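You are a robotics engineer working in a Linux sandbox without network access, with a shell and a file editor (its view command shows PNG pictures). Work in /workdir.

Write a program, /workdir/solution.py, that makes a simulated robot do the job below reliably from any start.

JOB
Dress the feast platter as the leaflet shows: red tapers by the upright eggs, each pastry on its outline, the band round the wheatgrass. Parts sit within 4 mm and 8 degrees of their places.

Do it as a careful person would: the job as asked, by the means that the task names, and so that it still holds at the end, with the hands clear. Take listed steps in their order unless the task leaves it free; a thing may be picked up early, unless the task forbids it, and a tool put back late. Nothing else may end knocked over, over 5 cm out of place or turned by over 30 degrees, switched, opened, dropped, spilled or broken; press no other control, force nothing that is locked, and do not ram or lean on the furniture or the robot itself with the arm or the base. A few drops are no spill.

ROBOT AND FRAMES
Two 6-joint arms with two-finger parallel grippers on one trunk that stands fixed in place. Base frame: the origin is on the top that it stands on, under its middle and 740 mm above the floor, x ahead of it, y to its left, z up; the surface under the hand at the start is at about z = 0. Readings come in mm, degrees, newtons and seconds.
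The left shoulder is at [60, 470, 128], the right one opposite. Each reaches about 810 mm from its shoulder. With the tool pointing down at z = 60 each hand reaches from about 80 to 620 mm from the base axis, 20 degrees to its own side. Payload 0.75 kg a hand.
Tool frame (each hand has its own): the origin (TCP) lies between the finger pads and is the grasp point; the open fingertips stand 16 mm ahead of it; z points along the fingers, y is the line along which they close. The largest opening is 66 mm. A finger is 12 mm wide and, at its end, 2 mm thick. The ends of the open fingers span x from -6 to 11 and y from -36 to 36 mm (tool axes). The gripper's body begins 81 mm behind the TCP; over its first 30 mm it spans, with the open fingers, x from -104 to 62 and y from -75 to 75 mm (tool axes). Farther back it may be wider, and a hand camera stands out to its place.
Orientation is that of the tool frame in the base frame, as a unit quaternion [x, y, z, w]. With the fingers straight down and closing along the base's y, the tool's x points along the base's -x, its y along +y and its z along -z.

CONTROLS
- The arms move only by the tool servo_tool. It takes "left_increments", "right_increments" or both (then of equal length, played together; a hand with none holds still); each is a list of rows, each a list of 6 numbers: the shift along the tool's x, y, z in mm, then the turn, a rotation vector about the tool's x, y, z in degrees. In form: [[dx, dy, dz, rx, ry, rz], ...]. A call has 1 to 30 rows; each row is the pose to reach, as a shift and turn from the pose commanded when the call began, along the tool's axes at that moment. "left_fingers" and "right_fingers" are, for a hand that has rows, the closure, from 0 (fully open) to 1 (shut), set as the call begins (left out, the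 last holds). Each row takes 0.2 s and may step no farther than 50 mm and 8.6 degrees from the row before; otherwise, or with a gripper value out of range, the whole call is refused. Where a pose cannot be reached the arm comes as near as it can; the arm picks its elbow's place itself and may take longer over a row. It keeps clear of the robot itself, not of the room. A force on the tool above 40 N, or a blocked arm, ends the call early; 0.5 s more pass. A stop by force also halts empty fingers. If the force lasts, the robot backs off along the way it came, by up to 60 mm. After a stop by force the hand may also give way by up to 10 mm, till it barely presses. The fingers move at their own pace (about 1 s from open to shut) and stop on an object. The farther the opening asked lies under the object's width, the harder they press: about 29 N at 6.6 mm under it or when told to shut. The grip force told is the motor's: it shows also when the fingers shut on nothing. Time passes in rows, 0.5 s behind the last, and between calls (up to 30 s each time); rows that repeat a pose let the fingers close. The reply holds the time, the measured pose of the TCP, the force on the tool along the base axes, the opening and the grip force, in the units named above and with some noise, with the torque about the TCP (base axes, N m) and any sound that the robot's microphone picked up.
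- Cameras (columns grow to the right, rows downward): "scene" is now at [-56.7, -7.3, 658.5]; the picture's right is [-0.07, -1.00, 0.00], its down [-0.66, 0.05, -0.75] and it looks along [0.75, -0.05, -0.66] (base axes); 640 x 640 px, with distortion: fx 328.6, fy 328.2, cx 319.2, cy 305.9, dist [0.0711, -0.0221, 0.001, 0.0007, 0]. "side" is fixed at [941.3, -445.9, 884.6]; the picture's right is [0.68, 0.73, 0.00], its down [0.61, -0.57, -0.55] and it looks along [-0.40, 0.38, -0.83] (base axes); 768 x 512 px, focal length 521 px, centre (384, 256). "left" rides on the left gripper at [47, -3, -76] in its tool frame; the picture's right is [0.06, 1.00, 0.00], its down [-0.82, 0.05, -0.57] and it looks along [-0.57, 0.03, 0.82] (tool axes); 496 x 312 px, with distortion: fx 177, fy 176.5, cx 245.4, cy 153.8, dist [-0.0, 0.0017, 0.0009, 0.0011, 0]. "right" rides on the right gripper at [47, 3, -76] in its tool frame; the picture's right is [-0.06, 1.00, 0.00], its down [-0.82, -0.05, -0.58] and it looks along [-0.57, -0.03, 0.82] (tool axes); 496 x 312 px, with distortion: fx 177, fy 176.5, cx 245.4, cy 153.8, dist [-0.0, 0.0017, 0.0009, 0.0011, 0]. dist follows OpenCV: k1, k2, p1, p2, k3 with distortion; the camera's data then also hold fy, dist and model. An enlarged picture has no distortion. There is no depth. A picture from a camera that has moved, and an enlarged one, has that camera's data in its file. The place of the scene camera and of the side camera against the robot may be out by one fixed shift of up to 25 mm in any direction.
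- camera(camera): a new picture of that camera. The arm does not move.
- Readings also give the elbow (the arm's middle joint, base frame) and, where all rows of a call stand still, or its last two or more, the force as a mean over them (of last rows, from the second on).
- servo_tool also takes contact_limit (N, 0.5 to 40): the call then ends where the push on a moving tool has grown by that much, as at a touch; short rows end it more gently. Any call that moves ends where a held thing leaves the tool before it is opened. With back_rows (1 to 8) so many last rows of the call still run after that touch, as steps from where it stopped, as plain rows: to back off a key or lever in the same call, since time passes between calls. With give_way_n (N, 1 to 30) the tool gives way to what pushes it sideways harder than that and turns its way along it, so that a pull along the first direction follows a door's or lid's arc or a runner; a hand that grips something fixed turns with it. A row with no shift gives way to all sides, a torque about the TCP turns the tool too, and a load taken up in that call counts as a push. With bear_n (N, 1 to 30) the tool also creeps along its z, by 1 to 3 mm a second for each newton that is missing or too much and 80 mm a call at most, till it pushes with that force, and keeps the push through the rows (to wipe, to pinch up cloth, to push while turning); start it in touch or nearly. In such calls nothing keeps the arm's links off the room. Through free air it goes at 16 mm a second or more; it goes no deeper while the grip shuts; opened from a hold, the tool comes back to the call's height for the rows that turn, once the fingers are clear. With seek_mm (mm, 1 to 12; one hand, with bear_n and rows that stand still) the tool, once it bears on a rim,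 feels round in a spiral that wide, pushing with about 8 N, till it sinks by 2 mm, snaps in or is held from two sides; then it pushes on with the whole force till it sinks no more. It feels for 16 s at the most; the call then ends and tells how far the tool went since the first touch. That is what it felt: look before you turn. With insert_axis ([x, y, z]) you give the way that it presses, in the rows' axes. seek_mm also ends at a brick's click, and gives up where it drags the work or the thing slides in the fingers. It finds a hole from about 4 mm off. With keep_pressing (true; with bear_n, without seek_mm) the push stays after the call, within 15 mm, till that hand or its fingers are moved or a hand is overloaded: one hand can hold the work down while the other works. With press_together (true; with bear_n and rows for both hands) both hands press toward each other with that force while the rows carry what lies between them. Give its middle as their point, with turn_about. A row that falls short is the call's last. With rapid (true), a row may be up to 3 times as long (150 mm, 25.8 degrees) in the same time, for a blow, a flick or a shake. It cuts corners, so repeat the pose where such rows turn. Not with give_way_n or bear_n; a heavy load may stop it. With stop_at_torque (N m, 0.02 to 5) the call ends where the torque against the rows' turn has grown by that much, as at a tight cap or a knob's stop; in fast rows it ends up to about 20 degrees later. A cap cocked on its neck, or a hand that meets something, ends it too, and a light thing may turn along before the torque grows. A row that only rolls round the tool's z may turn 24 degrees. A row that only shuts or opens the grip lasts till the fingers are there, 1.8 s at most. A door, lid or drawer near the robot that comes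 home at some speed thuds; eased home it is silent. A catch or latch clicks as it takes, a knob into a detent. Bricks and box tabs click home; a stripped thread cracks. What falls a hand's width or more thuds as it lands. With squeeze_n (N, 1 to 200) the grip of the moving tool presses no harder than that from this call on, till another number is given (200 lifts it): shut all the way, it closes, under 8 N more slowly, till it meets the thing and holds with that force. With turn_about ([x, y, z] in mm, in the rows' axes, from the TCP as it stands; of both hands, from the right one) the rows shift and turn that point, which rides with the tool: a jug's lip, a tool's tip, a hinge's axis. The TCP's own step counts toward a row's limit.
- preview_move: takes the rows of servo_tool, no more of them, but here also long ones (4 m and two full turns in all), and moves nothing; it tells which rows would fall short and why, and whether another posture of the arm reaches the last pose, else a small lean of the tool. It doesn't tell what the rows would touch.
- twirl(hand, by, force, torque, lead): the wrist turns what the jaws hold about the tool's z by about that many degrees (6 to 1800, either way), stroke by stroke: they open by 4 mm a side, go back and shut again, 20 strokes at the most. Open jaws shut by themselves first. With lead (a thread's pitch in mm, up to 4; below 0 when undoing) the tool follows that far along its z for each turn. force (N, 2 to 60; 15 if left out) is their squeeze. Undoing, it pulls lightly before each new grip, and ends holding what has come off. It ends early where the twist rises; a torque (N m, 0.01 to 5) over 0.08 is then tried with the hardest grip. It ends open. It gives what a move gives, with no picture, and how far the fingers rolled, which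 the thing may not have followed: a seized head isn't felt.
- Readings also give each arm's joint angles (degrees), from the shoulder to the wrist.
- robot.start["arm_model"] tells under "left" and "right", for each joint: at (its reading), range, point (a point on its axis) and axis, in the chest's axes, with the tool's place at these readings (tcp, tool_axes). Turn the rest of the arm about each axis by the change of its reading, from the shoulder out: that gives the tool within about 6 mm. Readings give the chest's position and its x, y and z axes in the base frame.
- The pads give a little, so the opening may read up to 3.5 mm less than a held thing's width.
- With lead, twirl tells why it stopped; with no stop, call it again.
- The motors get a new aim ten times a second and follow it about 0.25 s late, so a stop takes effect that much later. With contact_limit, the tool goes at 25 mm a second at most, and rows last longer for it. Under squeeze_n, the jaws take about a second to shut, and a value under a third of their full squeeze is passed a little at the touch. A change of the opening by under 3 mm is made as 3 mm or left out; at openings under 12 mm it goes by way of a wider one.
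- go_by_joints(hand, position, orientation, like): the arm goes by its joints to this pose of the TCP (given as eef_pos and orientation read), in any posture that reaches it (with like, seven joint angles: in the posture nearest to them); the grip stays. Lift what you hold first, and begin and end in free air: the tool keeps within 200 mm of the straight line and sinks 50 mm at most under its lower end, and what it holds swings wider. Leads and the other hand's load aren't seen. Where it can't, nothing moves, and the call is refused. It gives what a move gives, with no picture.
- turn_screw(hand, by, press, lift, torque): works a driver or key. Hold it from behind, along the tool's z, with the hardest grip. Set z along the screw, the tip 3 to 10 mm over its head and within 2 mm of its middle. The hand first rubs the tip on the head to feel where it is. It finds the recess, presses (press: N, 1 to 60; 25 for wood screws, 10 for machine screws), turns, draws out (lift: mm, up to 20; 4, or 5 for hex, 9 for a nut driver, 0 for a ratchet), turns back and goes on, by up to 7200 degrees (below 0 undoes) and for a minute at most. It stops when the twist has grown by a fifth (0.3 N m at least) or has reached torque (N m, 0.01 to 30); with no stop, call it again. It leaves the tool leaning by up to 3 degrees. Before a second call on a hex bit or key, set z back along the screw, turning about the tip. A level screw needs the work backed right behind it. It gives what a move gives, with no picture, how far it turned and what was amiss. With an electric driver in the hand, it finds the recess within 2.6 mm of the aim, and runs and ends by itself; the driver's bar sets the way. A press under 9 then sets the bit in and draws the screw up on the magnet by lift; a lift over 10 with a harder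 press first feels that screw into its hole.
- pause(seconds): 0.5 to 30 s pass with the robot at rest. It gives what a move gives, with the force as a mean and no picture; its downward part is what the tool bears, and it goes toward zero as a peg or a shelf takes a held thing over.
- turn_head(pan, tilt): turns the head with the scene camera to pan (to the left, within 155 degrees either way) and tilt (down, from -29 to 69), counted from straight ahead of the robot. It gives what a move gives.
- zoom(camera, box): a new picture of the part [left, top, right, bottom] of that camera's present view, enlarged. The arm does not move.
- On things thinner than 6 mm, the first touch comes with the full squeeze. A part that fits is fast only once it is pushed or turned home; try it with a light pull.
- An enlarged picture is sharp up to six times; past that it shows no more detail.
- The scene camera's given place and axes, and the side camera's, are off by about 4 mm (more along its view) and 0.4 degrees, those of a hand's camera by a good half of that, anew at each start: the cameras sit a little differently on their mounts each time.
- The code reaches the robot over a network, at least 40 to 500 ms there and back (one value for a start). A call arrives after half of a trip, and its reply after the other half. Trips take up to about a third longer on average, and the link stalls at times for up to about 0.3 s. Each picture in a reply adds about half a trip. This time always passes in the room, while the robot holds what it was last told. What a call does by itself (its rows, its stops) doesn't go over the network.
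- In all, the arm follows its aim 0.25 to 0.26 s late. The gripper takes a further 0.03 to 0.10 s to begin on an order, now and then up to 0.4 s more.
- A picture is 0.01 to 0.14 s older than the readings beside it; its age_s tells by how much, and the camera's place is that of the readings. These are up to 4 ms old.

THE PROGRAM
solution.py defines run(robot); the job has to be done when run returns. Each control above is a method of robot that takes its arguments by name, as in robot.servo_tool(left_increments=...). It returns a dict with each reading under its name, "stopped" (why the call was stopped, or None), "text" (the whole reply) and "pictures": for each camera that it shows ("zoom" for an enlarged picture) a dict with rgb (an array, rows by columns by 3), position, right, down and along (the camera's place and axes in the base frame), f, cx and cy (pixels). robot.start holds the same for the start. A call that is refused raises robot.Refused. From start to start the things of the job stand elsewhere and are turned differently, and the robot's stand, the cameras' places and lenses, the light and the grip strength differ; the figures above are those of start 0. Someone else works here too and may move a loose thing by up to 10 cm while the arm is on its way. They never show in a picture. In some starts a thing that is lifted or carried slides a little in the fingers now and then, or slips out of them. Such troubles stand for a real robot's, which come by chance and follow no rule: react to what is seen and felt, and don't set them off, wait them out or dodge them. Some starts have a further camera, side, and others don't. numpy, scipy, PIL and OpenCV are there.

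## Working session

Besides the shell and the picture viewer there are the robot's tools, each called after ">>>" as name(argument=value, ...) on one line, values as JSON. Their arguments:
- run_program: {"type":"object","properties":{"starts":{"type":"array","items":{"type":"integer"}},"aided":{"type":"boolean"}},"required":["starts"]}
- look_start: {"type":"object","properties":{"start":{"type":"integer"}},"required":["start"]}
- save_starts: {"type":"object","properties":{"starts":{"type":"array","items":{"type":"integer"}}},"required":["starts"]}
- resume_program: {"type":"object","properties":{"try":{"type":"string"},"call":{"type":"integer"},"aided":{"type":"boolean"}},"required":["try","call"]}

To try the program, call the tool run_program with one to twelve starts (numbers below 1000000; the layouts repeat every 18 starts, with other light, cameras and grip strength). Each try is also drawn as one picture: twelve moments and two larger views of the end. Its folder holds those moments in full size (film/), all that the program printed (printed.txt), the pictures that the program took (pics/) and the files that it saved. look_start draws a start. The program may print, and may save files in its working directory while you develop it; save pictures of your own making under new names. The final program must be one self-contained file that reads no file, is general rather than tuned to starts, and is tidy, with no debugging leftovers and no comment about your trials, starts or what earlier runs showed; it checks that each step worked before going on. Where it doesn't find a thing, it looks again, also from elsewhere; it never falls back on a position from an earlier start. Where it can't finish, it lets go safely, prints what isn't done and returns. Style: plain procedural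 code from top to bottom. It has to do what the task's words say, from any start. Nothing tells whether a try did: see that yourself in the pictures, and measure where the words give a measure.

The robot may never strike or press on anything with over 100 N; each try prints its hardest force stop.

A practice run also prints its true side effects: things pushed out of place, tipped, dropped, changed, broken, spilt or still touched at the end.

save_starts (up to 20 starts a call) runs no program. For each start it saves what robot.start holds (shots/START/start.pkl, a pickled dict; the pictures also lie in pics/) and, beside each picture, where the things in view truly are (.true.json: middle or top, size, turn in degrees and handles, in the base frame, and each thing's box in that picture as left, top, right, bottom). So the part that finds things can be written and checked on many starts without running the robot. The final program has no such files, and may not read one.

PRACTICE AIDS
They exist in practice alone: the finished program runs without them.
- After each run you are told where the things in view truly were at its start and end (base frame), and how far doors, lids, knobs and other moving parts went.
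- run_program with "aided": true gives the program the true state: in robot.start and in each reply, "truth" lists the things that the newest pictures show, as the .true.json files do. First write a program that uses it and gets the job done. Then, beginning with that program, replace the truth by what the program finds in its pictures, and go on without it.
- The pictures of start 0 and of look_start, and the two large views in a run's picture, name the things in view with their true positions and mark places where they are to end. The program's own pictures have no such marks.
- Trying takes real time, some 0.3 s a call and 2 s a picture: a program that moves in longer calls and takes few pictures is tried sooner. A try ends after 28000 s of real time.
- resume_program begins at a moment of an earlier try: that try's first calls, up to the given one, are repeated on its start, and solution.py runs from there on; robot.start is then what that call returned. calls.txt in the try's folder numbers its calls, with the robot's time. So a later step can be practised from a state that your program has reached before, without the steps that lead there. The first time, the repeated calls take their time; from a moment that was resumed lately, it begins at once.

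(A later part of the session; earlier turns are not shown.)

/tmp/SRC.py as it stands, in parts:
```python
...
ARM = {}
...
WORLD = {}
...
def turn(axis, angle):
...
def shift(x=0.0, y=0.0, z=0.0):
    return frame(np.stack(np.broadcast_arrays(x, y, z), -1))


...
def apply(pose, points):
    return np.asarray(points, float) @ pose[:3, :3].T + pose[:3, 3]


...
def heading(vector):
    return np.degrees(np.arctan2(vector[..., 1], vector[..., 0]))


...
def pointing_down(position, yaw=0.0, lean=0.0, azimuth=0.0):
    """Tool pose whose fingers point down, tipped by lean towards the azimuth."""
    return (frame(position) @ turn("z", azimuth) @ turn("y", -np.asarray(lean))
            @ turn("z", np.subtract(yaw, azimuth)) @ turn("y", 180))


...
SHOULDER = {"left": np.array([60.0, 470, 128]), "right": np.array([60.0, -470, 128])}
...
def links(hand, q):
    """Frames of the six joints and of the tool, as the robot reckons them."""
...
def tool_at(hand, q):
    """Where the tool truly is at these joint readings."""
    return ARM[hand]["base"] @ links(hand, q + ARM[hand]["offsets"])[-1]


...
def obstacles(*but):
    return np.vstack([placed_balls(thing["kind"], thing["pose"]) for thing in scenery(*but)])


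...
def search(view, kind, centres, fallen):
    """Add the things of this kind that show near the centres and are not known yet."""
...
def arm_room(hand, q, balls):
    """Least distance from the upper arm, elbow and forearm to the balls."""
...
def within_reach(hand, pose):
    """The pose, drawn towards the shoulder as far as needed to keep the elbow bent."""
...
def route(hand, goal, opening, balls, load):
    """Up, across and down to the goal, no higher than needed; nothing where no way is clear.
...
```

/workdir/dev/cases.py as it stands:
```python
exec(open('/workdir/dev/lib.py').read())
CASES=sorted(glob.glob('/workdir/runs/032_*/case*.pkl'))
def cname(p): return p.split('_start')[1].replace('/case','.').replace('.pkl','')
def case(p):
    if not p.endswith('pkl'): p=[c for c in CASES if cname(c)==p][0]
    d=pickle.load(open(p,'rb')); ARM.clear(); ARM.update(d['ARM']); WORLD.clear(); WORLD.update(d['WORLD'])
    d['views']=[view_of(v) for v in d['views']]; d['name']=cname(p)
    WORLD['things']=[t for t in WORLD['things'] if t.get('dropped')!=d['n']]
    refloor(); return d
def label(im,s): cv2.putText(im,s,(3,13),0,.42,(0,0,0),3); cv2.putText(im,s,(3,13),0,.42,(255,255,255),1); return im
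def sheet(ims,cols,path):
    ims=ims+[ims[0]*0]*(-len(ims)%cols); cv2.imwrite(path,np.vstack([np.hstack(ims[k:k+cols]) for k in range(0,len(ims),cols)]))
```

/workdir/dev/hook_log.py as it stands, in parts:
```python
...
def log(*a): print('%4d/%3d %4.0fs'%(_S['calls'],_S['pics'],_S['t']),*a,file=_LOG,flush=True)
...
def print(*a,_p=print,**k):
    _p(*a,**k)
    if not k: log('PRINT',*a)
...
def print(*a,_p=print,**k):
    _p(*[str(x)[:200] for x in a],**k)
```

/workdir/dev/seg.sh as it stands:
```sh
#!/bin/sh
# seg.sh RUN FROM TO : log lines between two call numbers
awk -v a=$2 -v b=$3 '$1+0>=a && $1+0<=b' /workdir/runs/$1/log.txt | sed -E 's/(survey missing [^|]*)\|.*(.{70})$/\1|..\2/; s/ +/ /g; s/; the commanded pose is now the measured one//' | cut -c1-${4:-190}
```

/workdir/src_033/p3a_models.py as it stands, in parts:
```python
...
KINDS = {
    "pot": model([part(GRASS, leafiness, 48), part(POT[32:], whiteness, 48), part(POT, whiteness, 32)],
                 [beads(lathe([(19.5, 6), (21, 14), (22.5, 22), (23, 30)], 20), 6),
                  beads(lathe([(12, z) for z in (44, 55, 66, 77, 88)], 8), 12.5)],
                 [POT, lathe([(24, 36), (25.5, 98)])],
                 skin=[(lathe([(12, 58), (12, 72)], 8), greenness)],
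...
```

View /tmp/a.png

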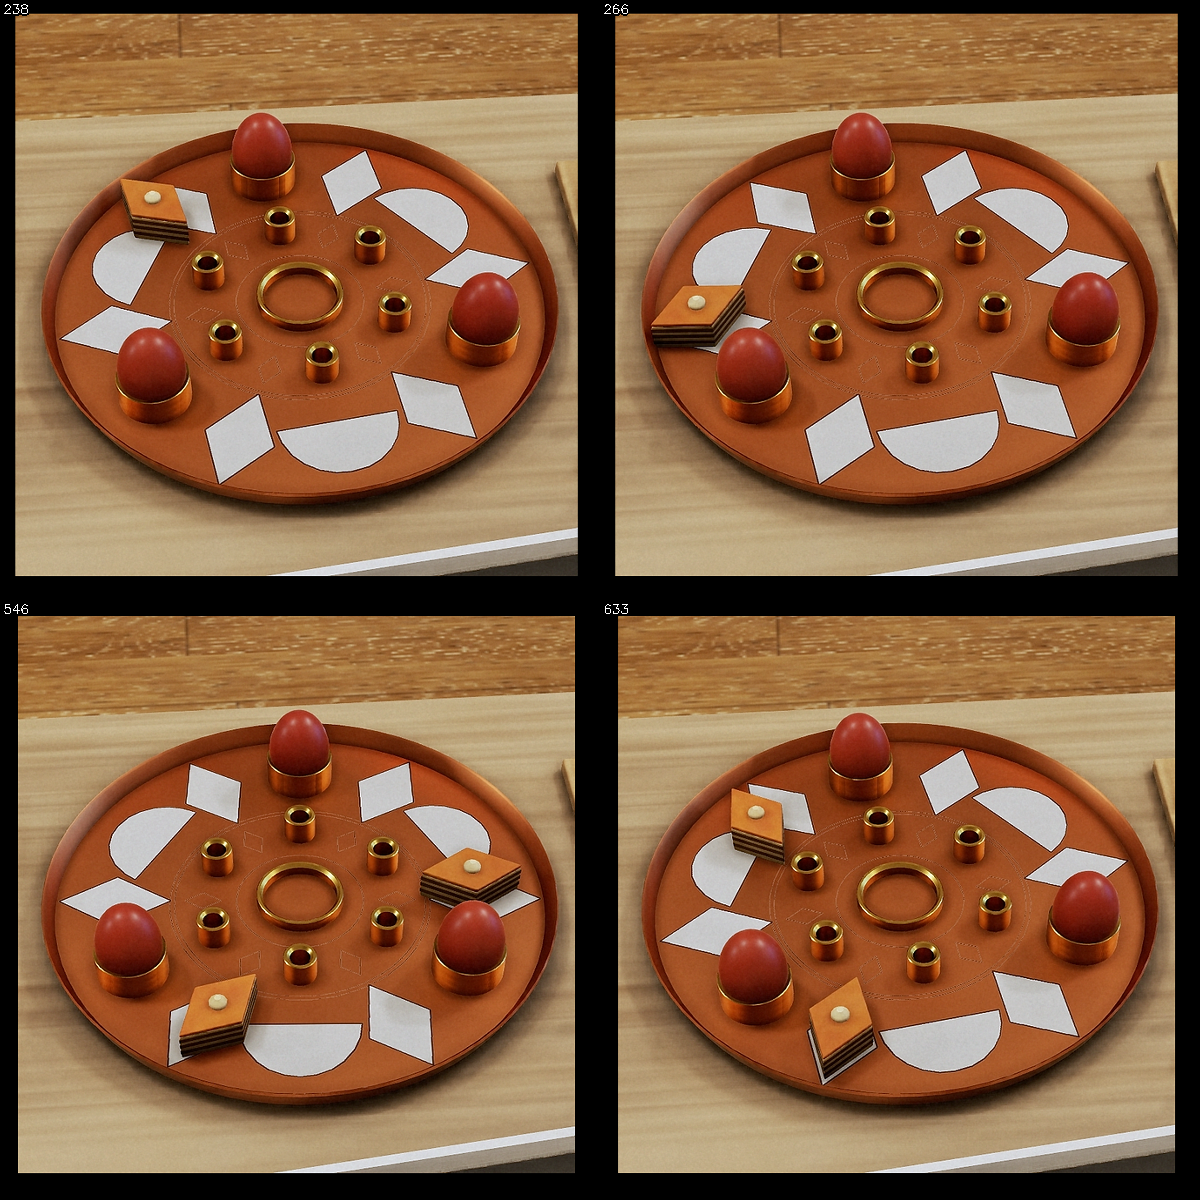

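```bash
cd /workdir && cat > dev/slide.py <<'E'
import glob,re,sys,numpy as np
for run in sys.argv[1:]:
  for f in sorted(glob.glob('/workdir/runs/%s_*/log.txt'%run)):
    prev=None; turned=False; ch=[]; ratios=[]
    for l in open(f):
        m=re.search(r'stroke (-?\d+) got (-?[\d.]+)',l)
        if m:
            turned=True
            if abs(int(m[1]))>35: ratios.append(float(m[2])/int(m[1]))
        if 'survey missing' in l:
            now=[float(x) for x in re.findall(r'(?:pak|she) ([\d.]+)/',l)]
            if turned and prev and len(prev)==len(now): ch.append(round(max(np.abs(np.sort(now)-np.sort(prev))),1))
            prev=now; turned=False
    print(f.split('/')[-2],'gain %.2f min %.2f'%(np.median(ratios or [0]),min(ratios or [0])),' '.join(map(str,ch)))
E
python3 dev/slide.py 019 025 031 033
```

```text
019_start1 gain 0.96 min 0.95 0.5 0.5 0.1 0.6
019_start10 gain 0.95 min 0.94 0.6 0.3 0.3 0.0
019_start12 gain 0.95 min 0.55 0.0 0.5 0.3 1.3 0.0 0.0
019_start13 gain 0.96 min 0.95 0.0 0.1 0.2 0.7 0.1 0.5
019_start15 gain 0.96 min 0.95 1.1 0.3 0.5
019_start16 gain 0.97 min 0.94 0.2 0.8 0.2 0.2
019_start2 gain 0.96 min 0.90 0.0 0.4 0.1 0.7 0.4
019_start4 gain 0.96 min 0.95 0.0 0.4 0.6 0.2
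019_start5 gain 0.96 min 0.93 0.8 0.6 0.0 0.6 0.1
019_start6 gain 0.93 min 0.32 0.0 0.6 0.2 0.2 0.4 0.1 0.4
019_start8 gain 0.96 min 0.93 0.0 1.0 0.6 0.2
019_start9 gain 0.96 min 0.94 1.1 0.6 0.8 1.1
025_start360 gain 0.95 min 0.93 0.0 0.3 0.4 0.0
025_start361 gain 0.96 min 0.91 0.0 1.0 1.0 0.5
025_start363 gain 0.96 min 0.91 0.9 0.4 0.4 1.4 0.8
025_start367 gain 0.96 min 0.95 0.0 0.0 0.4
025_start369 gain 0.96 min 0.94 0.6 0.7 0.7 0.6
025_start370 gain 0.97 min 0.94 0.3 0.5 0.0
025_start371 gain 0.96 min 0.94 0.3 0.5 0.9 0.0
025_start373 gain 0.95 min 0.93 1.5 0.3 0.1 0.3 0.4
025_start374 gain 0.96 min 0.92 0.0 0.2 0.8 0.4
025_start375 gain 0.96 min 0.95 0.0 0.4 0.9 0.7
025_start376 gain 0.96 min 0.93 0.5 0.3 1.1 0.0
025_start377 gain 0.00 min 0.00 
031_start1005 gain 0.97 min 0.94 20.3 0.0 0.0 0.9 0.7
031_start1008 gain 0.96 min 0.93 0.0 0.3 0.4 0.0
031_start1014 gain 0.94 min 0.90 0.4 0.7 0.1
031_start1020 gain 0.95 min 0.92 0.0 0.7 0.1 0.3
031_start1024 gain 0.96 min 0.93 0.9 0.6 0.4 0.4
031_start1028 gain 0.94 min 0.91 0.0 0.8 0.4 0.0
031_start1043 gain 0.96 min 0.92 0.6 0.5 0.5 0.3
031_start1054 gain 0.97 min 0.89 0.8 0.4 0.5 0.2
031_start1070 gain 0.96 min 0.92 0.0 0.9 0.3 0.0
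031_start1084 gain 0.95 min 0.91 0.6 0.4 0.3
031_start1085 gain 0.97 min 0.93 0.6 0.0 1.0 0.0
031_start377 gain 0.95 min 0.91 0.9 0.4 0.2 0.4
033_start378 gain 0.96 min 0.94 
033_start379 gain 0.90 min 0.83 5.2 10.5 5.6 6.4 7.9 5.9 4.2 1.2 0.6 0.0 0.4 0.4
033_start381 gain 0.96 min 0.94 
033_start382 gain 0.92 min 0.88 24.9 20.3 23.0 6.3 23.6 22.6 6.0 0.5 0.7 0.8 0.0 0.6
033_start384 gain 0.92 min 0.78 5.0 2.7 27.9 15.4 10.2 0.0 0.0 20.7 15.0 2.2 1.2 0.0 0.0 0.2 0.5 0.3 0.0
033_start385 gain 0.97 min 0.97 
033_start389 gain 0.96 min 0.96 
033_start392 gain 0.92 min 0.83 15.8 12.5 12.0 0.7 0.2 0.0 0.5 0.3
033_start393 gain 0.95 min 0.92 0.5 0.5 0.6 0.6 0.1
033_start395 gain 0.84 min 0.41 22.9 10.7 20.4 8.8 9.6 25.1 12.9 18.2 8.6 15.0 12.5 0.8
```

```bash
cd /workdir; grep -n "not in the hand" runs/033_start384/log.txt | cut -c1-80; n=$(grep "not in the hand" runs/033_start384/log.txt | head -1 | cut -d/ -f1); sh dev/seg.sh 033_start384 $((n-45)) $((n+60)) 170 | grep -v "route\|survey"
```

```text
35: 109/ 56  212s PRINT Trouble: the egg is not in the hand
50: 141/ 70  282s PRINT Trouble: the egg is not in the hand
65: 173/ 84  352s PRINT Trouble: the egg is not in the hand
81: 207/ 98  424s PRINT Trouble: the egg is not in the hand
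921:1800/790 3527s PRINT Trouble: the pakhlava is not in the hand
944:1855/813 3644s PRINT Trouble: the pakhlava is not in the hand
966:1898/829 3736s PRINT Trouble: the pakhlava is not in the hand
987:1938/845 3827s PRINT Trouble: the pakhlava is not in the hand
1005:1976/858 3918s PRINT Trouble: the pakhlava is not in the hand
 65/ 39 122s ADVANCE ('egg',) doubt 0.0
 65/ 39 122s plan egg [ 604.4 -355.8 13.3] lean 0 0 open 66 61 final 1 [403. -35.6 7. ]
 67/ 40 128s inspect change [ 0.4 1.4 -0.1 1.7 -0.2 -1.4] err [-0.4 0.7 1.1] tilt 2/0
 67/ 40 128s plan egg [ 604.8 -354.4 13.2] lean 2 0 open 66 61 final 1 [403. -35.6 7. ]
 69/ 40 132s settle [1.4 0.4 1.6] n 0 F [ 0.8 -0.4 2.8]
 72/ 40 136s settle [-0.5 -0.7 0.6] n 2 F [-5.9 -1.3 -0.6]
 73/ 40 140s fingers {'right': (0.0, 39.9, 6.2)}
 76/ 42 142s held r0.71/1.0 s0.74/0.7 gap 39.9 moved [ 0. -0.4 -0.1] [ 0.1 -0.2 0.1] err [-0.3 0.3 0.5] tilt 2/0
 76/ 42 142s plan egg [ 604.9 -354.9 35.6] lean 2 0 open None 61 final 1 [403. -35.6 7. ]
 77/ 42 147s STOPPED stopped in row 11 (right hand): the held thing left the tool
 77/ 42 147s PRINT Trouble: the egg slipped out
 79/ 42 149s fingers {'right': (0.0, 0.0, 11.7)}
 79/ 42 149s LOOK forget egg [ 536.2 -186.8 42. ]
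 80/ 42 151s fingers {'right': (10.0, 9.9, 0.1)}
 87/ 46 159s LOOK hunt egg [ 536.5 -187.1 68.9]
 95/ 50 177s LOOK fit [ 567.5 -218.5 19.4] a 0.71 w 4 tilt 99 h -0.8 err [-0.6 0.4 0.4] tilt 99/101
 95/ 50 177s LOOK result True ('egg', np.False_)
 98/ 53 177s LOOK forget band [ 533. -267.8 10.3]
 100/ 55 177s ADVANCE ('egg',) doubt 1.0
 100/ 55 177s plan egg [ 594. -216.1 24.3] lean 39 60 open 66 61 final 1 [403. -35.6 7. ]
 103/ 56 196s inspect change [ 0. -0.1 0.4 0.2 0.1 2.3] err [-1. 0.6 1. ] tilt 99/101
 103/ 56 196s plan egg [ 593.6 -216. 24.2] lean 39 60 open 66 61 final 1 [403. -35.6 7. ]
 105/ 56 201s settle [-1.1 0.7 -0.3] n 0 F [0.9 0.4 3.8]
 107/ 56 203s settle [-0.8 -0.3 -0.9] n 1 F [-5.4 -4.7 0.4]
 108/ 56 210s fingers {'right': (0.0, 44.1, 6.2)}
 109/ 56 212s PRINT Trouble: the egg is not in the hand
 111/ 56 214s fingers {'right': (0.0, 0.0, 0.0)}
 111/ 56 214s LOOK forget egg [ 596. -213.7 51.6]
 112/ 56 216s fingers {'right': (10.0, 9.9, 0.0)}
 120/ 60 229s LOOK hunt egg [ 569.5 -216.1 47.4]
 128/ 64 246s LOOK fit [ 567.8 -218.9 19.2] a 0.75 w 4 tilt 99 h -0.9 err [-0.2 0. 0.2] tilt 99/101
 128/ 64 246s LOOK result True ('egg', np.False_)
 133/ 69 246s ADVANCE ('egg',) doubt 2.0
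 133/ 69 246s plan egg [ 594.3 -216. 24.2] lean 45 55 open 66 61 final 1 [402.8 -35.5 7. ]
 136/ 70 266s inspect change [-0. -0.2 0.6 0.5 -0.3 -9.9] err [-0.8 0.3 1.1] tilt 99/101
 136/ 70 266s plan egg [ 593.7 -215.9 24.2] lean 39 60 open 61 61 final 1 [402.8 -35.5 7. ]
 138/ 70 271s settle [-1.2 0.1 -1.4] n 0 F [1.1 0.4 3. ]
 139/ 70 273s settle [-0.9 0.3 -0.8] n 0 F [1.2 1.2 2.8]
 140/ 70 280s fingers {'right': (0.0, 43.7, 5.7)}
 141/ 70 282s PRINT Trouble: the egg is not in the hand
 143/ 70 285s fingers {'right': (0.0, 0.0, 2.8)}
 143/ 70 285s LOOK forget egg [ 597.6 -215.7 53.4]
 144/ 70 286s fingers {'right': (10.0, 9.9, 0.1)}
 152/ 74 299s LOOK hunt egg [ 571.1 -218.2 49.2]
 160/ 78 316s LOOK fit [ 569.5 -217.3 19.4] a 0.74 w 4 tilt 99 h -0.8 err [-0.5 0.6 0.4] tilt 99/101
 160/ 78 316s LOOK result True ('egg', np.False_)
 165/ 83 316s ADVANCE ('egg',) doubt 3.0
 165/ 83 316s plan egg [ 594.9 -213.9 23.8] lean 38 60 open 66 61 final 1 [402.7 -35.5 7. ]
 168/ 84 336s inspect change [-0.9 -0.5 -0.6 -1. 2.2 -2.8] err [-1. 0.5 1.1] tilt 100/101
 168/ 84 336s plan egg [ 595.3 -213.4 24.7] lean 41 60 open 66 61 final 1 [402.7 -35.5 7. ]
```

```bash
cd /workdir && sh dev/seg.sh 033_start384 200 250 170 | grep -v "route\|survey\|settle\|LOOK"; echo; sh dev/seg.sh 033_start384 1755 2040 170 | grep -v "route\|survey\|settle\|LOOK hunt\|forget\|platter moved\|(10.0\|'right'" | head -70
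```

```text
 200/ 98 406s inspect change [-0.3 -0.3 -0.7 -0.5 1. 2.5] err [-1.1 0.5 1.1] tilt 99/101
 200/ 98 406s plan egg [ 596.4 -214.9 24.2] lean 44 55 open 61 61 final 1 [ 585.4 -143.2 7. ]
 206/ 98 422s fingers {'right': (0.0, 44.1, 6.2)}
 207/ 98 424s PRINT Trouble: the egg is not in the hand
 209/ 98 426s fingers {'right': (0.0, 0.0, 0.0)}
 210/ 98 428s fingers {'right': (10.0, 9.9, 0.0)}
 231/111 458s ADVANCE ('egg',) doubt 5.0
 231/111 458s plan egg [ 596.3 -216.6 23.9] lean 38 60 open 61 61 final 1 [ 585.4 -143.3 7. ]
 234/112 478s inspect change [ -0.6 0. -0.8 0.2 1.6 -11.6] err [-0.5 1. 1.1] tilt 100/101
 234/112 478s plan egg [ 597. -216.4 24.6] lean 40 60 open 66 61 final 1 [ 585.4 -143.3 7. ]
 242/112 491s fingers {'right': (0.0, 39.9, 5.5)}
 245/114 493s held SLID r0.61/1.0 s0.00/0.0 r0.75/1.0 r0.77/1.0 s0.00/0.0 gap 39.9 moved [0.8 0.5 1.7] [ 0.9 3.9 -3.5] err [-0.4 0.8 -0.9] tilt 103/101
 245/114 493s plan egg [ 594.6 -216.9 44.2] lean 39 39 open None 66 final 0 [ 318.5 -190. 25.3]
 250/117 506s held r0.80/1.0 s0.85/0.9 gap 39.9 moved [-0.1 0. 0.3] [ 0.3 0.3 -0.9] err [ 0.1 0.4 -1.2] tilt 101/99

1757/773 3449s ADVANCE ('pakhlava',) doubt 0.3
1757/773 3449s plan pakhlava [453.8 26.5 6.1] lean 6 7 open 47.2 53.2 final 0 [420. 295. 10.]
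1759/774 3462s inspect change [-1.4 -1. -1. -1.6 2.1 -0.8] 
1759/774 3462s plan pakhlava [455.5 26.2 5. ] lean 10 10 open 47.2 53.2 final 0 [525. 235. 10.]
1764/774 3474s fingers {'left': (0.0, 35.7, 2.4)}
1767/776 3476s held l0.49/0.9 s0.51/0.6 l0.47/0.9 l0.42/0.9 s0.48/0.6 gap 35.7 moved [ 0.2 0. -0.1] [ 0.2 -0.4 -0.5] 
1767/776 3476s plan pakhlava [455.5 27.2 25.6] lean 10 10 open None 53.2 final 0 [525. 235. 10.]
1771/779 3482s held l0.84/1.0 s0.69/0.8 gap 35.7 moved [ 0.1 -0.1 -0. ] [-0.6 -0.7 0.3] 
1775/780 3486s held l0.81/1.0 gap 35.7 moved [ 0. 0. -0.] [-0. -0. -0.] 
1775/780 3486s lower 9 True [-0.3 -0.2 0.1] 0.7 deg
1779/781 3490s held l0.88/1.0 gap 35.7 moved [-0. -0. 0.] [-0. 0. 0.] 
1779/781 3490s lower 1.5 True [-1. 0.3 -0.2] 0.7 deg
1780/781 3492s fingers {'left': (53.2, 52.8, 0.1)}
1787/786 3499s ADVANCE ('pakhlava',) doubt 0.6
1787/786 3499s plan pakhlava [467.2 91.3 5.1] lean 5 5 open 64.2 47.2 final 1 [452.5 61.3 5. ]
1789/787 3507s inspect change [ 0.1 -0.6 0.6 -2.4 -0.5 0.2] err [ 0.1 0.4 -3.1] tilt 2/0
1789/787 3507s plan pakhlava [467.2 91.9 5.7] lean 3 5 open 64.2 47.2 final 1 [452.5 61.3 5. ]
1795/787 3522s fingers {'left': (0.0, 47.1, 3.3)}
1798/789 3523s held l0.12/0.8 s0.17/0.6 l0.22/0.9 l0.21/0.9 s0.44/0.8 gap 30.0 moved [-0. 0. -0.] [ 0. -0. -0.] err [-1. -0.6 19.5] tilt 2/0
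1798/789 3523s plan pakhlava [467. 91.7 28.2] lean 3 4 open None 47.2 final 1 [452.5 61.3 5. ]
1800/790 3527s PRINT Trouble: the pakhlava is not in the hand
1801/790 3529s fingers {'left': (0.0, 0.0, 17.2)}
1818/798 3566s LOOK fit [468.4 92. 14.5] a 0.66 w 4 tilt 1 h -0.9 err [ 0.4 -0.1 -4.5] tilt 1/0
1818/798 3566s LOOK result True ('pakhlava', np.False_)
1823/803 3566s ADVANCE ('pakhlava',) doubt 1.6
1823/803 3566s plan pakhlava [468.4 92.1 5.2] lean 4 5 open 64.2 47.2 final 1 [453.7 60.5 5. ]
1825/804 3596s inspect change [ 0.9 -0.8 0.7 -2.3 -1.1 -0.1] err [-0.3 0.3 -2.8] tilt 3/0
1825/804 3596s plan pakhlava [467.6 92.9 5.9] lean 2 5 open 64.2 47.2 final 1 [453.7 60.5 5. ]
1830/804 3603s PRINT Trouble: the left hand did not get to its place
1831/804 3605s fingers {'left': (66.0, 63.8, 0.0)}
1843/812 3615s ADVANCE ('pakhlava',) doubt 2.6
1843/812 3615s plan pakhlava [467.6 92.9 5.9] lean 5 7 open 64.2 47.2 final 1 [453.7 60.5 5. ]
1845/813 3625s inspect change [-0.1 0.5 -0.2 0.8 0.5 0. ] err [-0.3 -0. -3.1] tilt 2/0
1845/813 3625s plan pakhlava [467.6 92.4 5.7] lean 5 7 open 64.2 47.2 final 1 [453.7 60.5 5. ]
1854/813 3641s fingers {'left': (0.0, 48.6, 2.2)}
1855/813 3644s PRINT Trouble: the pakhlava is not in the hand
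1856/813 3645s fingers {'left': (0.0, 0.0, 0.0)}
1868/818 3669s STOPPED stopped in row 20 (left hand): the arm was blocked (upper arm on something outside)
1870/818 3674s STOPPED stopped in row 15 (left hand): the arm was blocked (upper arm on something outside)
1872/818 3678s STOPPED stopped in row 16 (left hand): the arm was blocked (upper arm on something outside)
1877/820 3690s LOOK fit [468.6 91.5 14.8] a 0.69 w 3 tilt 1 h -0.6 err [-0.4 0.4 -4.2] tilt 1/0
1877/820 3690s LOOK result True ('pakhlava', np.False_)
1882/825 3690s ADVANCE ('pakhlava',) doubt 3.6
1882/825 3690s plan pakhlava [468.6 91.5 5.2] lean 5 5 open 64.2 47.2 final 1 [454.2 60.1 5. ]
1884/826 3713s inspect change [ 0.3 -0.5 0.4 -1.5 -0.3 0.1] err [-0.7 0.6 -3.2] tilt 2/0
1884/826 3713s plan pakhlava [468.3 92. 5.6] lean 3 5 open 64.2 47.2 final 1 [454.2 60.1 5. ]
1893/826 3730s fingers {'left': (0.0, 46.7, 2.7)}
1896/828 3731s held l0.13/0.8 s0.11/0.6 l0.31/0.9 l0.32/0.9 s0.52/0.8 gap 30.4 moved [ 0. 0. -0.] [0. 0. 0.] err [-2.6 -0.6 16.7] tilt 1/0
1896/828 3731s plan pakhlava [466.3 90.6 25.5] lean 3 4 open None 47.2 final 1 [454.2 60.1 5. ]
1898/829 3736s PRINT Trouble: the pakhlava is not in the hand
1899/829 3738s fingers {'left': (0.0, 0.8, 0.0)}
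1900/829 3740s fingers {'left': (10.8, 10.6, 0.0)}
1911/834 3763s STOPPED stopped in row 21 (left hand): the arm was blocked (upper arm on something outside)
1913/834 3768s STOPPED stopped in row 17 (left hand): the arm was blocked (upper arm on something outside)
1915/834 3773s STOPPED stopped in row 16 (left hand): the arm was blocked (upper arm on something outside)
1920/836 3784s LOOK fit [469.1 91.7 14.7] a 0.71 w 3 tilt 1 h -0.8 err [ 0. 0.6 -4.3] tilt 1/0
1920/836 3784s LOOK result True ('pakhlava', np.False_)
1925/841 3784s ADVANCE ('pakhlava',) doubt 4.6
1925/841 3784s plan pakhlava [469.1 91.8 5.3] lean 4 5 open 64.2 47.2 final 1 [454.4 59.9 5. ]
1927/842 3808s inspect change [ 0.9 -0.4 0.4 -1.2 -0.7 -0. ] err [-0.7 0.8 -3.1] tilt 2/0
1927/842 3808s plan pakhlava [468.2 92.3 5.6] lean 3 5 open 64.2 47.2 final 1 [454.4 59.9 5. ]
1933/842 3822s fingers {'left': (0.0, 44.5, 1.9)}
1936/844 3823s held l0.10/0.8 s0.09/0.6 l0.25/0.9 l0.22/0.9 s0.47/0.8 gap 30.4 moved [ 0. 0. -0.] [ 0. -0. -0.] err [ 1.2 0.7 18.5] tilt 2/0
1936/844 3823s plan pakhlava [470.3 93.2 27.2] lean 3 4 open None 42.2 final 1 [454.4 59.9 5. ]
1938/845 3827s PRINT Trouble: the pakhlava is not in the hand
1939/845 3829s fingers {'left': (0.0, 0.0, 17.2)}
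1951/850 3854s STOPPED stopped in row 21 (left hand): the arm was blocked (upper arm on something outside)
1953/850 3859s STOPPED stopped in row 16 (left hand): the arm was blocked (upper arm on something outside)
1955/850 3864s STOPPED stopped in row 16 (left hand): the arm was blocked (upper arm on something outside)
1960/852 3876s LOOK fit [469. 92.6 14.9] a 0.70 w 3 tilt 1 h -0.7 err [-0.1 0.6 -4.1] tilt 1/0
```

```bash
cd /workdir && sh dev/seg.sh 033_start384 1856 1877 220; grep -c "blocked" runs/0{19,21,25,31,32,33}_*/log.txt | grep -v ":0"; sed -n '1866,1873p' runs/033_start384/calls.txt | cut -c1-300; grep -h blocked runs/0{19,21,25,31,32,33}_*/log.txt | sed -E 's/.*\((left|right) hand\)/\1/' | cut -c1-80 | sort | uniq -c
```

```text
1856/813 3645s fingers {'left': (0.0, 0.0, 0.0)}
1856/813 3645s LOOK forget pakhlava [467.5 89.4 30. ]
1857/813 3647s fingers {'left': (10.0, 9.9, 0.0)}
1865/817 3657s platter moved [ 0.5 -0.3 -0.1]
1865/817 3657s LOOK hunt pakhlava [467.7 89.3 40.2]
1868/818 3669s STOPPED stopped in row 20 (left hand): the arm was blocked (upper arm on something outside)
1870/818 3674s STOPPED stopped in row 15 (left hand): the arm was blocked (upper arm on something outside)
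1872/818 3678s STOPPED stopped in row 16 (left hand): the arm was blocked (upper arm on something outside)
1877/820 3690s LOOK fit [468.6 91.5 14.8] a 0.69 w 3 tilt 1 h -0.6 err [-0.4 0.4 -4.2] tilt 1/0
1877/820 3690s LOOK result True ('pakhlava', np.False_)
runs/032_start5/log.txt:4
runs/032_start9/log.txt:3
runs/033_start384/log.txt:15
runs/033_start393/log.txt:6
runs/033_start395/log.txt:1
1866 3664.1 s servo_tool
1867 3664.3 s zoom
1868 3669.0 s servo_tool
1869 3669.8 s go_by_joints
1870 3673.6 s servo_tool
1871 3674.4 s go_by_joints
1872 3678.4 s servo_tool
1873 3679.3 s go_by_joints
     15 left: the arm was blocked (upper arm on something outside); the commanded pose i
     13 right: the arm was blocked (upper arm on something outside); the commanded pose 
      1 right: the arm was blocked; the commanded pose is now the measured one
```

```bash
cd /workdir && sed -n 1,150p src/p1_base.py
```

```text
"""Dress the feast platter: wheatgrass, band, tapers, eggs, pakhlava, shekerbura.

Neither arm reaches the far side of the platter, so both hands turn it by its rim
between placements and turn it back at the end. Units are mm and degrees.
"""
import itertools

import cv2
import numpy as np
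from numpy.lib.stride_tricks import sliding_window_view
from scipy.spatial import ConvexHull
from scipy.spatial.transform import Rotation

inv, norm = np.linalg.inv, np.linalg.norm
HANDS = ("left", "right")
ARM = {}
LENS = {}
WORLD = {}


class Trouble(Exception):
    """A step did not work."""


# ---------------------------------------------------------------- geometry

def frame(position=(0, 0, 0), rotation=np.eye(3)):
    position, rotation = np.asarray(position, float), np.asarray(rotation, float)
    pose = np.zeros(np.broadcast_shapes(position.shape[:-1], rotation.shape[:-2]) + (4, 4))
    pose[..., :3, :3], pose[..., :3, 3], pose[..., 3, 3] = rotation, position, 1
    return pose


def turn(axis, angle):
    angle = np.radians(angle)
    k = "xyz".index(axis)
    i, j = (k + 1) % 3, (k + 2) % 3
    pose = np.zeros(np.shape(angle) + (4, 4))
    pose[..., k, k] = pose[..., 3, 3] = 1
    pose[..., i, i] = pose[..., j, j] = np.cos(angle)
    pose[..., j, i], pose[..., i, j] = np.sin(angle), -np.sin(angle)
    return pose


def shift(x=0.0, y=0.0, z=0.0):
    return frame(np.stack(np.broadcast_arrays(x, y, z), -1))


def to_row(pose):
    return np.r_[pose[:3, 3], Rotation.from_matrix(pose[:3, :3]).as_rotvec(degrees=True)]


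def from_row(row):
    return frame(row[:3], Rotation.from_rotvec(row[3:], degrees=True).as_matrix())


def apply(pose, points):
    return np.asarray(points, float) @ pose[:3, :3].T + pose[:3, 3]


def unit(vectors):
    return vectors / np.maximum(norm(vectors, axis=-1, keepdims=True), 1e-9)


def wrap(angle, period=360):
    return (angle + period / 2) % period - period / 2


def heading(vector):
    return np.degrees(np.arctan2(vector[..., 1], vector[..., 0]))


def angle_between(a, b):
    return np.degrees(np.arccos(np.clip(np.sum(unit(np.asarray(a)) * unit(np.asarray(b)), -1), -1, 1)))


def circle(radius, height, count):
    angles = np.arange(count) * 2 * np.pi / count
    return np.c_[radius * np.cos(angles), radius * np.sin(angles), np.full(count, float(height))]


def faces(corners):
    return np.unique(ConvexHull(corners).equations.round(3), axis=0)


def jacobian(function, count, step=1e-3):
    value = function(np.zeros(count))
    return value, np.array([(function(step * e) - value) / step for e in np.eye(count)]).T


def pointing_down(position, yaw=0.0, lean=0.0, azimuth=0.0):
    """Tool pose whose fingers point down, tipped by lean towards the azimuth."""
    return (frame(position) @ turn("z", azimuth) @ turn("y", -np.asarray(lean))
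            @ turn("z", np.subtract(yaw, azimuth)) @ turn("y", 180))


# ---------------------------------------------------------------- the arms' kinematics

SIDE = {"left": -1.0, "right": 1.0}
SHOULDER = {"left": np.array([60.0, 470, 128]), "right": np.array([60.0, -470, 128])}
UPPER_ARM, FOREARM, HAND_LENGTH = np.hypot(60, 300), 300.0, 199.7
ELBOW_SET = np.degrees(np.arctan2(60, 300))
JOINT_LOW = np.array([-120, -60, 26, -125, 12, -168])
JOINT_HIGH = np.array([120, 67, 150, 125, 122, 168])


def links(hand, q):
    """Frames of the six joints and of the tool, as the robot reckons them."""
    side, q = SIDE[hand], np.asarray(q)
    steps = (frame(SHOULDER[hand]) @ turn("z", side * q[..., 0]), turn("y", q[..., 1]),
             shift(60, 0, 300) @ turn("y", q[..., 2]), turn("z", side * q[..., 3]),
             shift(z=FOREARM) @ turn("y", q[..., 4]), turn("z", side * q[..., 5]), shift(z=HAND_LENGTH))
    return list(itertools.accumulate(steps, np.matmul))


def link_angles(hand, pose):
    """The inverse of links; out of reach the elbow comes out straight."""
    side = SIDE[hand]
    wrist = pose[..., :3, 3] - HAND_LENGTH * pose[..., :3, 2] - SHOULDER[hand]
    azimuth, span = heading(wrist), np.minimum(norm(wrist, axis=-1), UPPER_ARM + FOREARM - 1e-6)
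    bend = np.degrees(np.arccos((span ** 2 - UPPER_ARM ** 2 - FOREARM ** 2) / (2 * UPPER_ARM * FOREARM)))
    inner = np.degrees(np.arccos((span ** 2 + UPPER_ARM ** 2 - FOREARM ** 2) / (2 * UPPER_ARM * span)))
    upper = angle_between(wrist, [0, 0, 1]) - inner
    rest = turn("y", -upper - bend) @ turn("z", -azimuth) @ pose
    return np.stack([side * azimuth, upper - ELBOW_SET, bend + ELBOW_SET, side * heading(rest[..., :, 2]),
                     np.degrees(np.arccos(np.clip(rest[..., 2, 2], -1, 1))),
                     side * np.degrees(np.arctan2(rest[..., 2, 1], -rest[..., 2, 0]))], -1)


def tool_at(hand, q):
    """Where the tool truly is at these joint readings."""
    return ARM[hand]["base"] @ links(hand, q + ARM[hand]["offsets"])[-1]


def joints_for(hand, pose):
    return link_angles(hand, inv(ARM[hand]["base"]) @ pose) - ARM[hand]["offsets"]


def joint_margin(hand, q):
    """How many degrees the posture is inside the range that is worked in."""
    straight = q[..., 2] + ARM[hand]["offsets"][2] - JOINT_LOW[2] + 3
    return np.minimum(np.minimum(q - JOINT_LOW, JOINT_HIGH - q).min(-1), straight)


def allowed(q):
    """The nearest posture that keeps off the joints' stops."""
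    return np.clip(q, JOINT_LOW - [20, 20, 12, 20, 7, 4], JOINT_HIGH + [20, 2, 20, 20, 2.5, 4])


def tool(hand):
```

```bash
cd /workdir && cat > /tmp/a.py <<'E'
exec(open('/workdir/dev/cases.py').read())
d=case('runs/033_start384/case1877.pkl'); place=d['place']; hand='left'
print(place,[v.get('q') for v in d['views']])
print([(t['kind'],t['pose'][:3,3],heading(t['pose'][:3,0])) for t in WORLD['fixed'][:2]])
ARM[hand]['q']=d['views'][0]['q']
over = shift(*place[:2], 145) @ turn("z", heading(place - SHOULDER[hand]))
goal=within_reach(hand, over @ pointing_down([20, -130, 0]))
P=route(hand,goal,14,obstacles(),None)
for q in P: print(q, tool_at(hand,q)[:3,3], links(hand,q)[2][:3,3], '%.0f'%arm_room(hand,q,obstacles()))
print(apply(WORLD['fixed'][0]['pose'],KINDS['leaflet']['body']))
E
python3 /tmp/a.py; grep -n "leaflet\|tea things" src/p3a_models.py; grep -B3 blocked runs/033_start393/log.txt | cut -c1-150 | head -12;  grep -B3 blocked runs/033_start395/log.txt | cut -c1-150
```

```text
[467.7  89.3  40.2] [array([ 44.9,  50.6,  25.8,  -2.1, 103.2,  -0.7]), array([ 32.2,  53. ,  21.9,  -2.1, 105. , -13.7]), None]
[('leaflet', array([322.3,  55.7,  -0. ]), np.float64(1.5152014654226567)), ('tea things', array([504.5, 283.2,   0. ]), np.float64(-0.11944574097145383))]
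[ 45.   48.1  27.4  -2.1 104.1  -0.7] [463.7  89.2 158.9] [246.3 284.  283.8] 25
[ 45.   46.   28.3  -2.1 105.4  -0.7] [458.1  94.5 174.9] [242.1 288.1 293.4] 25
[ 45.   44.2  28.4  -2.1 107.   -0.6] [452.5  99.7 190.9] [238.4 291.7 301.2] 25
[ 45.   42.8  27.9  -2.1 108.9  -0.6] [446.9 105.  206.9] [235.2 294.8 307.5] 25
[ 45.   41.7  26.6  -2.1 111.3  -0.6] [441.3 110.2 222.9] [232.8 297.1 312. ] 25
[ 45.   41.1  24.4  -2.1 114.1  -0.6] [435.8 115.5 238.9] [231.4 298.4 314.5] 25
[ 45.   41.1  24.4  -2.1 114.1  -0.6] [435.8 115.5 238.9] [231.4 298.4 314.5] 25
[ 47.4  41.1  24.4  -2.1 114.1   1.8] [420.6 100.7 238.9] [224.1 291.5 314.6] 25
[ 51.3  41.1  24.4  -2.2 114.1   5.6] [394.6  77.9 238.9] [211.7 280.9 314.6] 22
[ 55.1  41.1  24.5  -2.2 114.1   9.5] [367.2  57.  238.9] [198.6 271.2 314.7] 11
[ 57.5  41.1  24.5  -2.3 114.1  11.8] [349.7  45.1 238.9] [190.3 265.7 314.8] 6
[ 57.5  41.1  24.5  -2.3 114.1  11.8] [349.7  45.1 238.9] [190.3 265.7 314.8] 6
[ 57.5  41.6  26.2  -2.3 111.8  11.8] [353.4  39.6 225.4] [191.3 264.2 312.4] 4
[ 57.5  42.5  27.3  -2.3 109.8  11.8] [357.1  34.2 212. ] [192.8 261.8 308.6] 0
[ 57.4  43.7  27.8  -2.3 108.2  11.8] [360.8  28.8 198.6] [194.8 258.8 303.5] -4
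[ 57.4  45.1  27.8  -2.3 106.7  11.8] [364.5  23.3 185.2] [197.2 255.2 297.3] -9
[ 57.4  46.8  27.4  -2.3 105.5  11.8] [368.2  17.9 171.8] [199.8 251.2 289.8] -14
[ 57.4  48.7  26.4  -2.3 104.6  11.8] [371.9  12.5 158.4] [202.7 246.8 281. ] -19
[ 57.4  50.9  24.7  -2.3 104.   11.7] [375.6   7.  145. ] [205.8 241.9 270.5] -22
[[ 327.8 -154.2   -0. ]
 [ 316.7  265.6    0. ]
 [ 183.9 -158.   263. ]
 [ 172.8  261.8  263. ]
 [ 178.9 -158.1  261. ]
 [ 167.8  261.7  261. ]]
238:    "leaflet": model([part(STAND[0][STAND[0][:, 0] < -15], whiteness, None, 3, STAND[1][STAND[0][:, 0] < -15])],
241:    "tea things": model([], [beads(box([-150, -110, -70], range(215, 400, 40), [35]), 45),
 726/320 1618s  LOOK fit [ 522.9 -128.7   95.9] a 0.17 w 1 tilt 134 h 70.1 
 726/320 1618s LOOK result False 
 726/320 1618s LOOK hunt pakhlava [407.6 -60.    0. ]
 731/322 1656s STOPPED stopped in row 28 (right hand): the arm was blocked (upper arm on something outside); the commanded pose is now the measured on
 733/322 1661s STOPPED stopped in row 17 (right hand): the arm was blocked (upper arm on something outside); the commanded pose is now the measured on
 735/322 1666s STOPPED stopped in row 17 (right hand): the arm was blocked (upper arm on something outside); the commanded pose is now the measured on
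--
 871/397 2204s  LOOK fit [ 539.6 -116.7   75. ] a 0.15 w 2 tilt 9 h 56.9 
 871/397 2204s LOOK result False 
 871/397 2204s LOOK hunt pakhlava [407.6 -60.    0. ]
 876/399 2241s STOPPED stopped in row 27 (right hand): the arm was blocked (upper arm on something outside); the commanded pose is now the measured on
 878/399 2246s STOPPED stopped in row 17 (right hand): the arm was blocked (upper arm on something outside); the commanded pose is now the measured on
1908/812 3912s  LOOK forget pakhlava [597.  -27.2  17.3]
1914/818 3912s survey missing {'pakhlava': 1} | egg 0.4/2 egg 0.1/0 egg 0.4/0 she 46.3/27
1914/818 3912s LOOK hunt pakhlava [596.8 -20.8  25.3]
1919/820 3937s STOPPED stopped in row 28 (right hand): the arm was blocked (upper arm on something outside); the commanded pose is now the measured on
```

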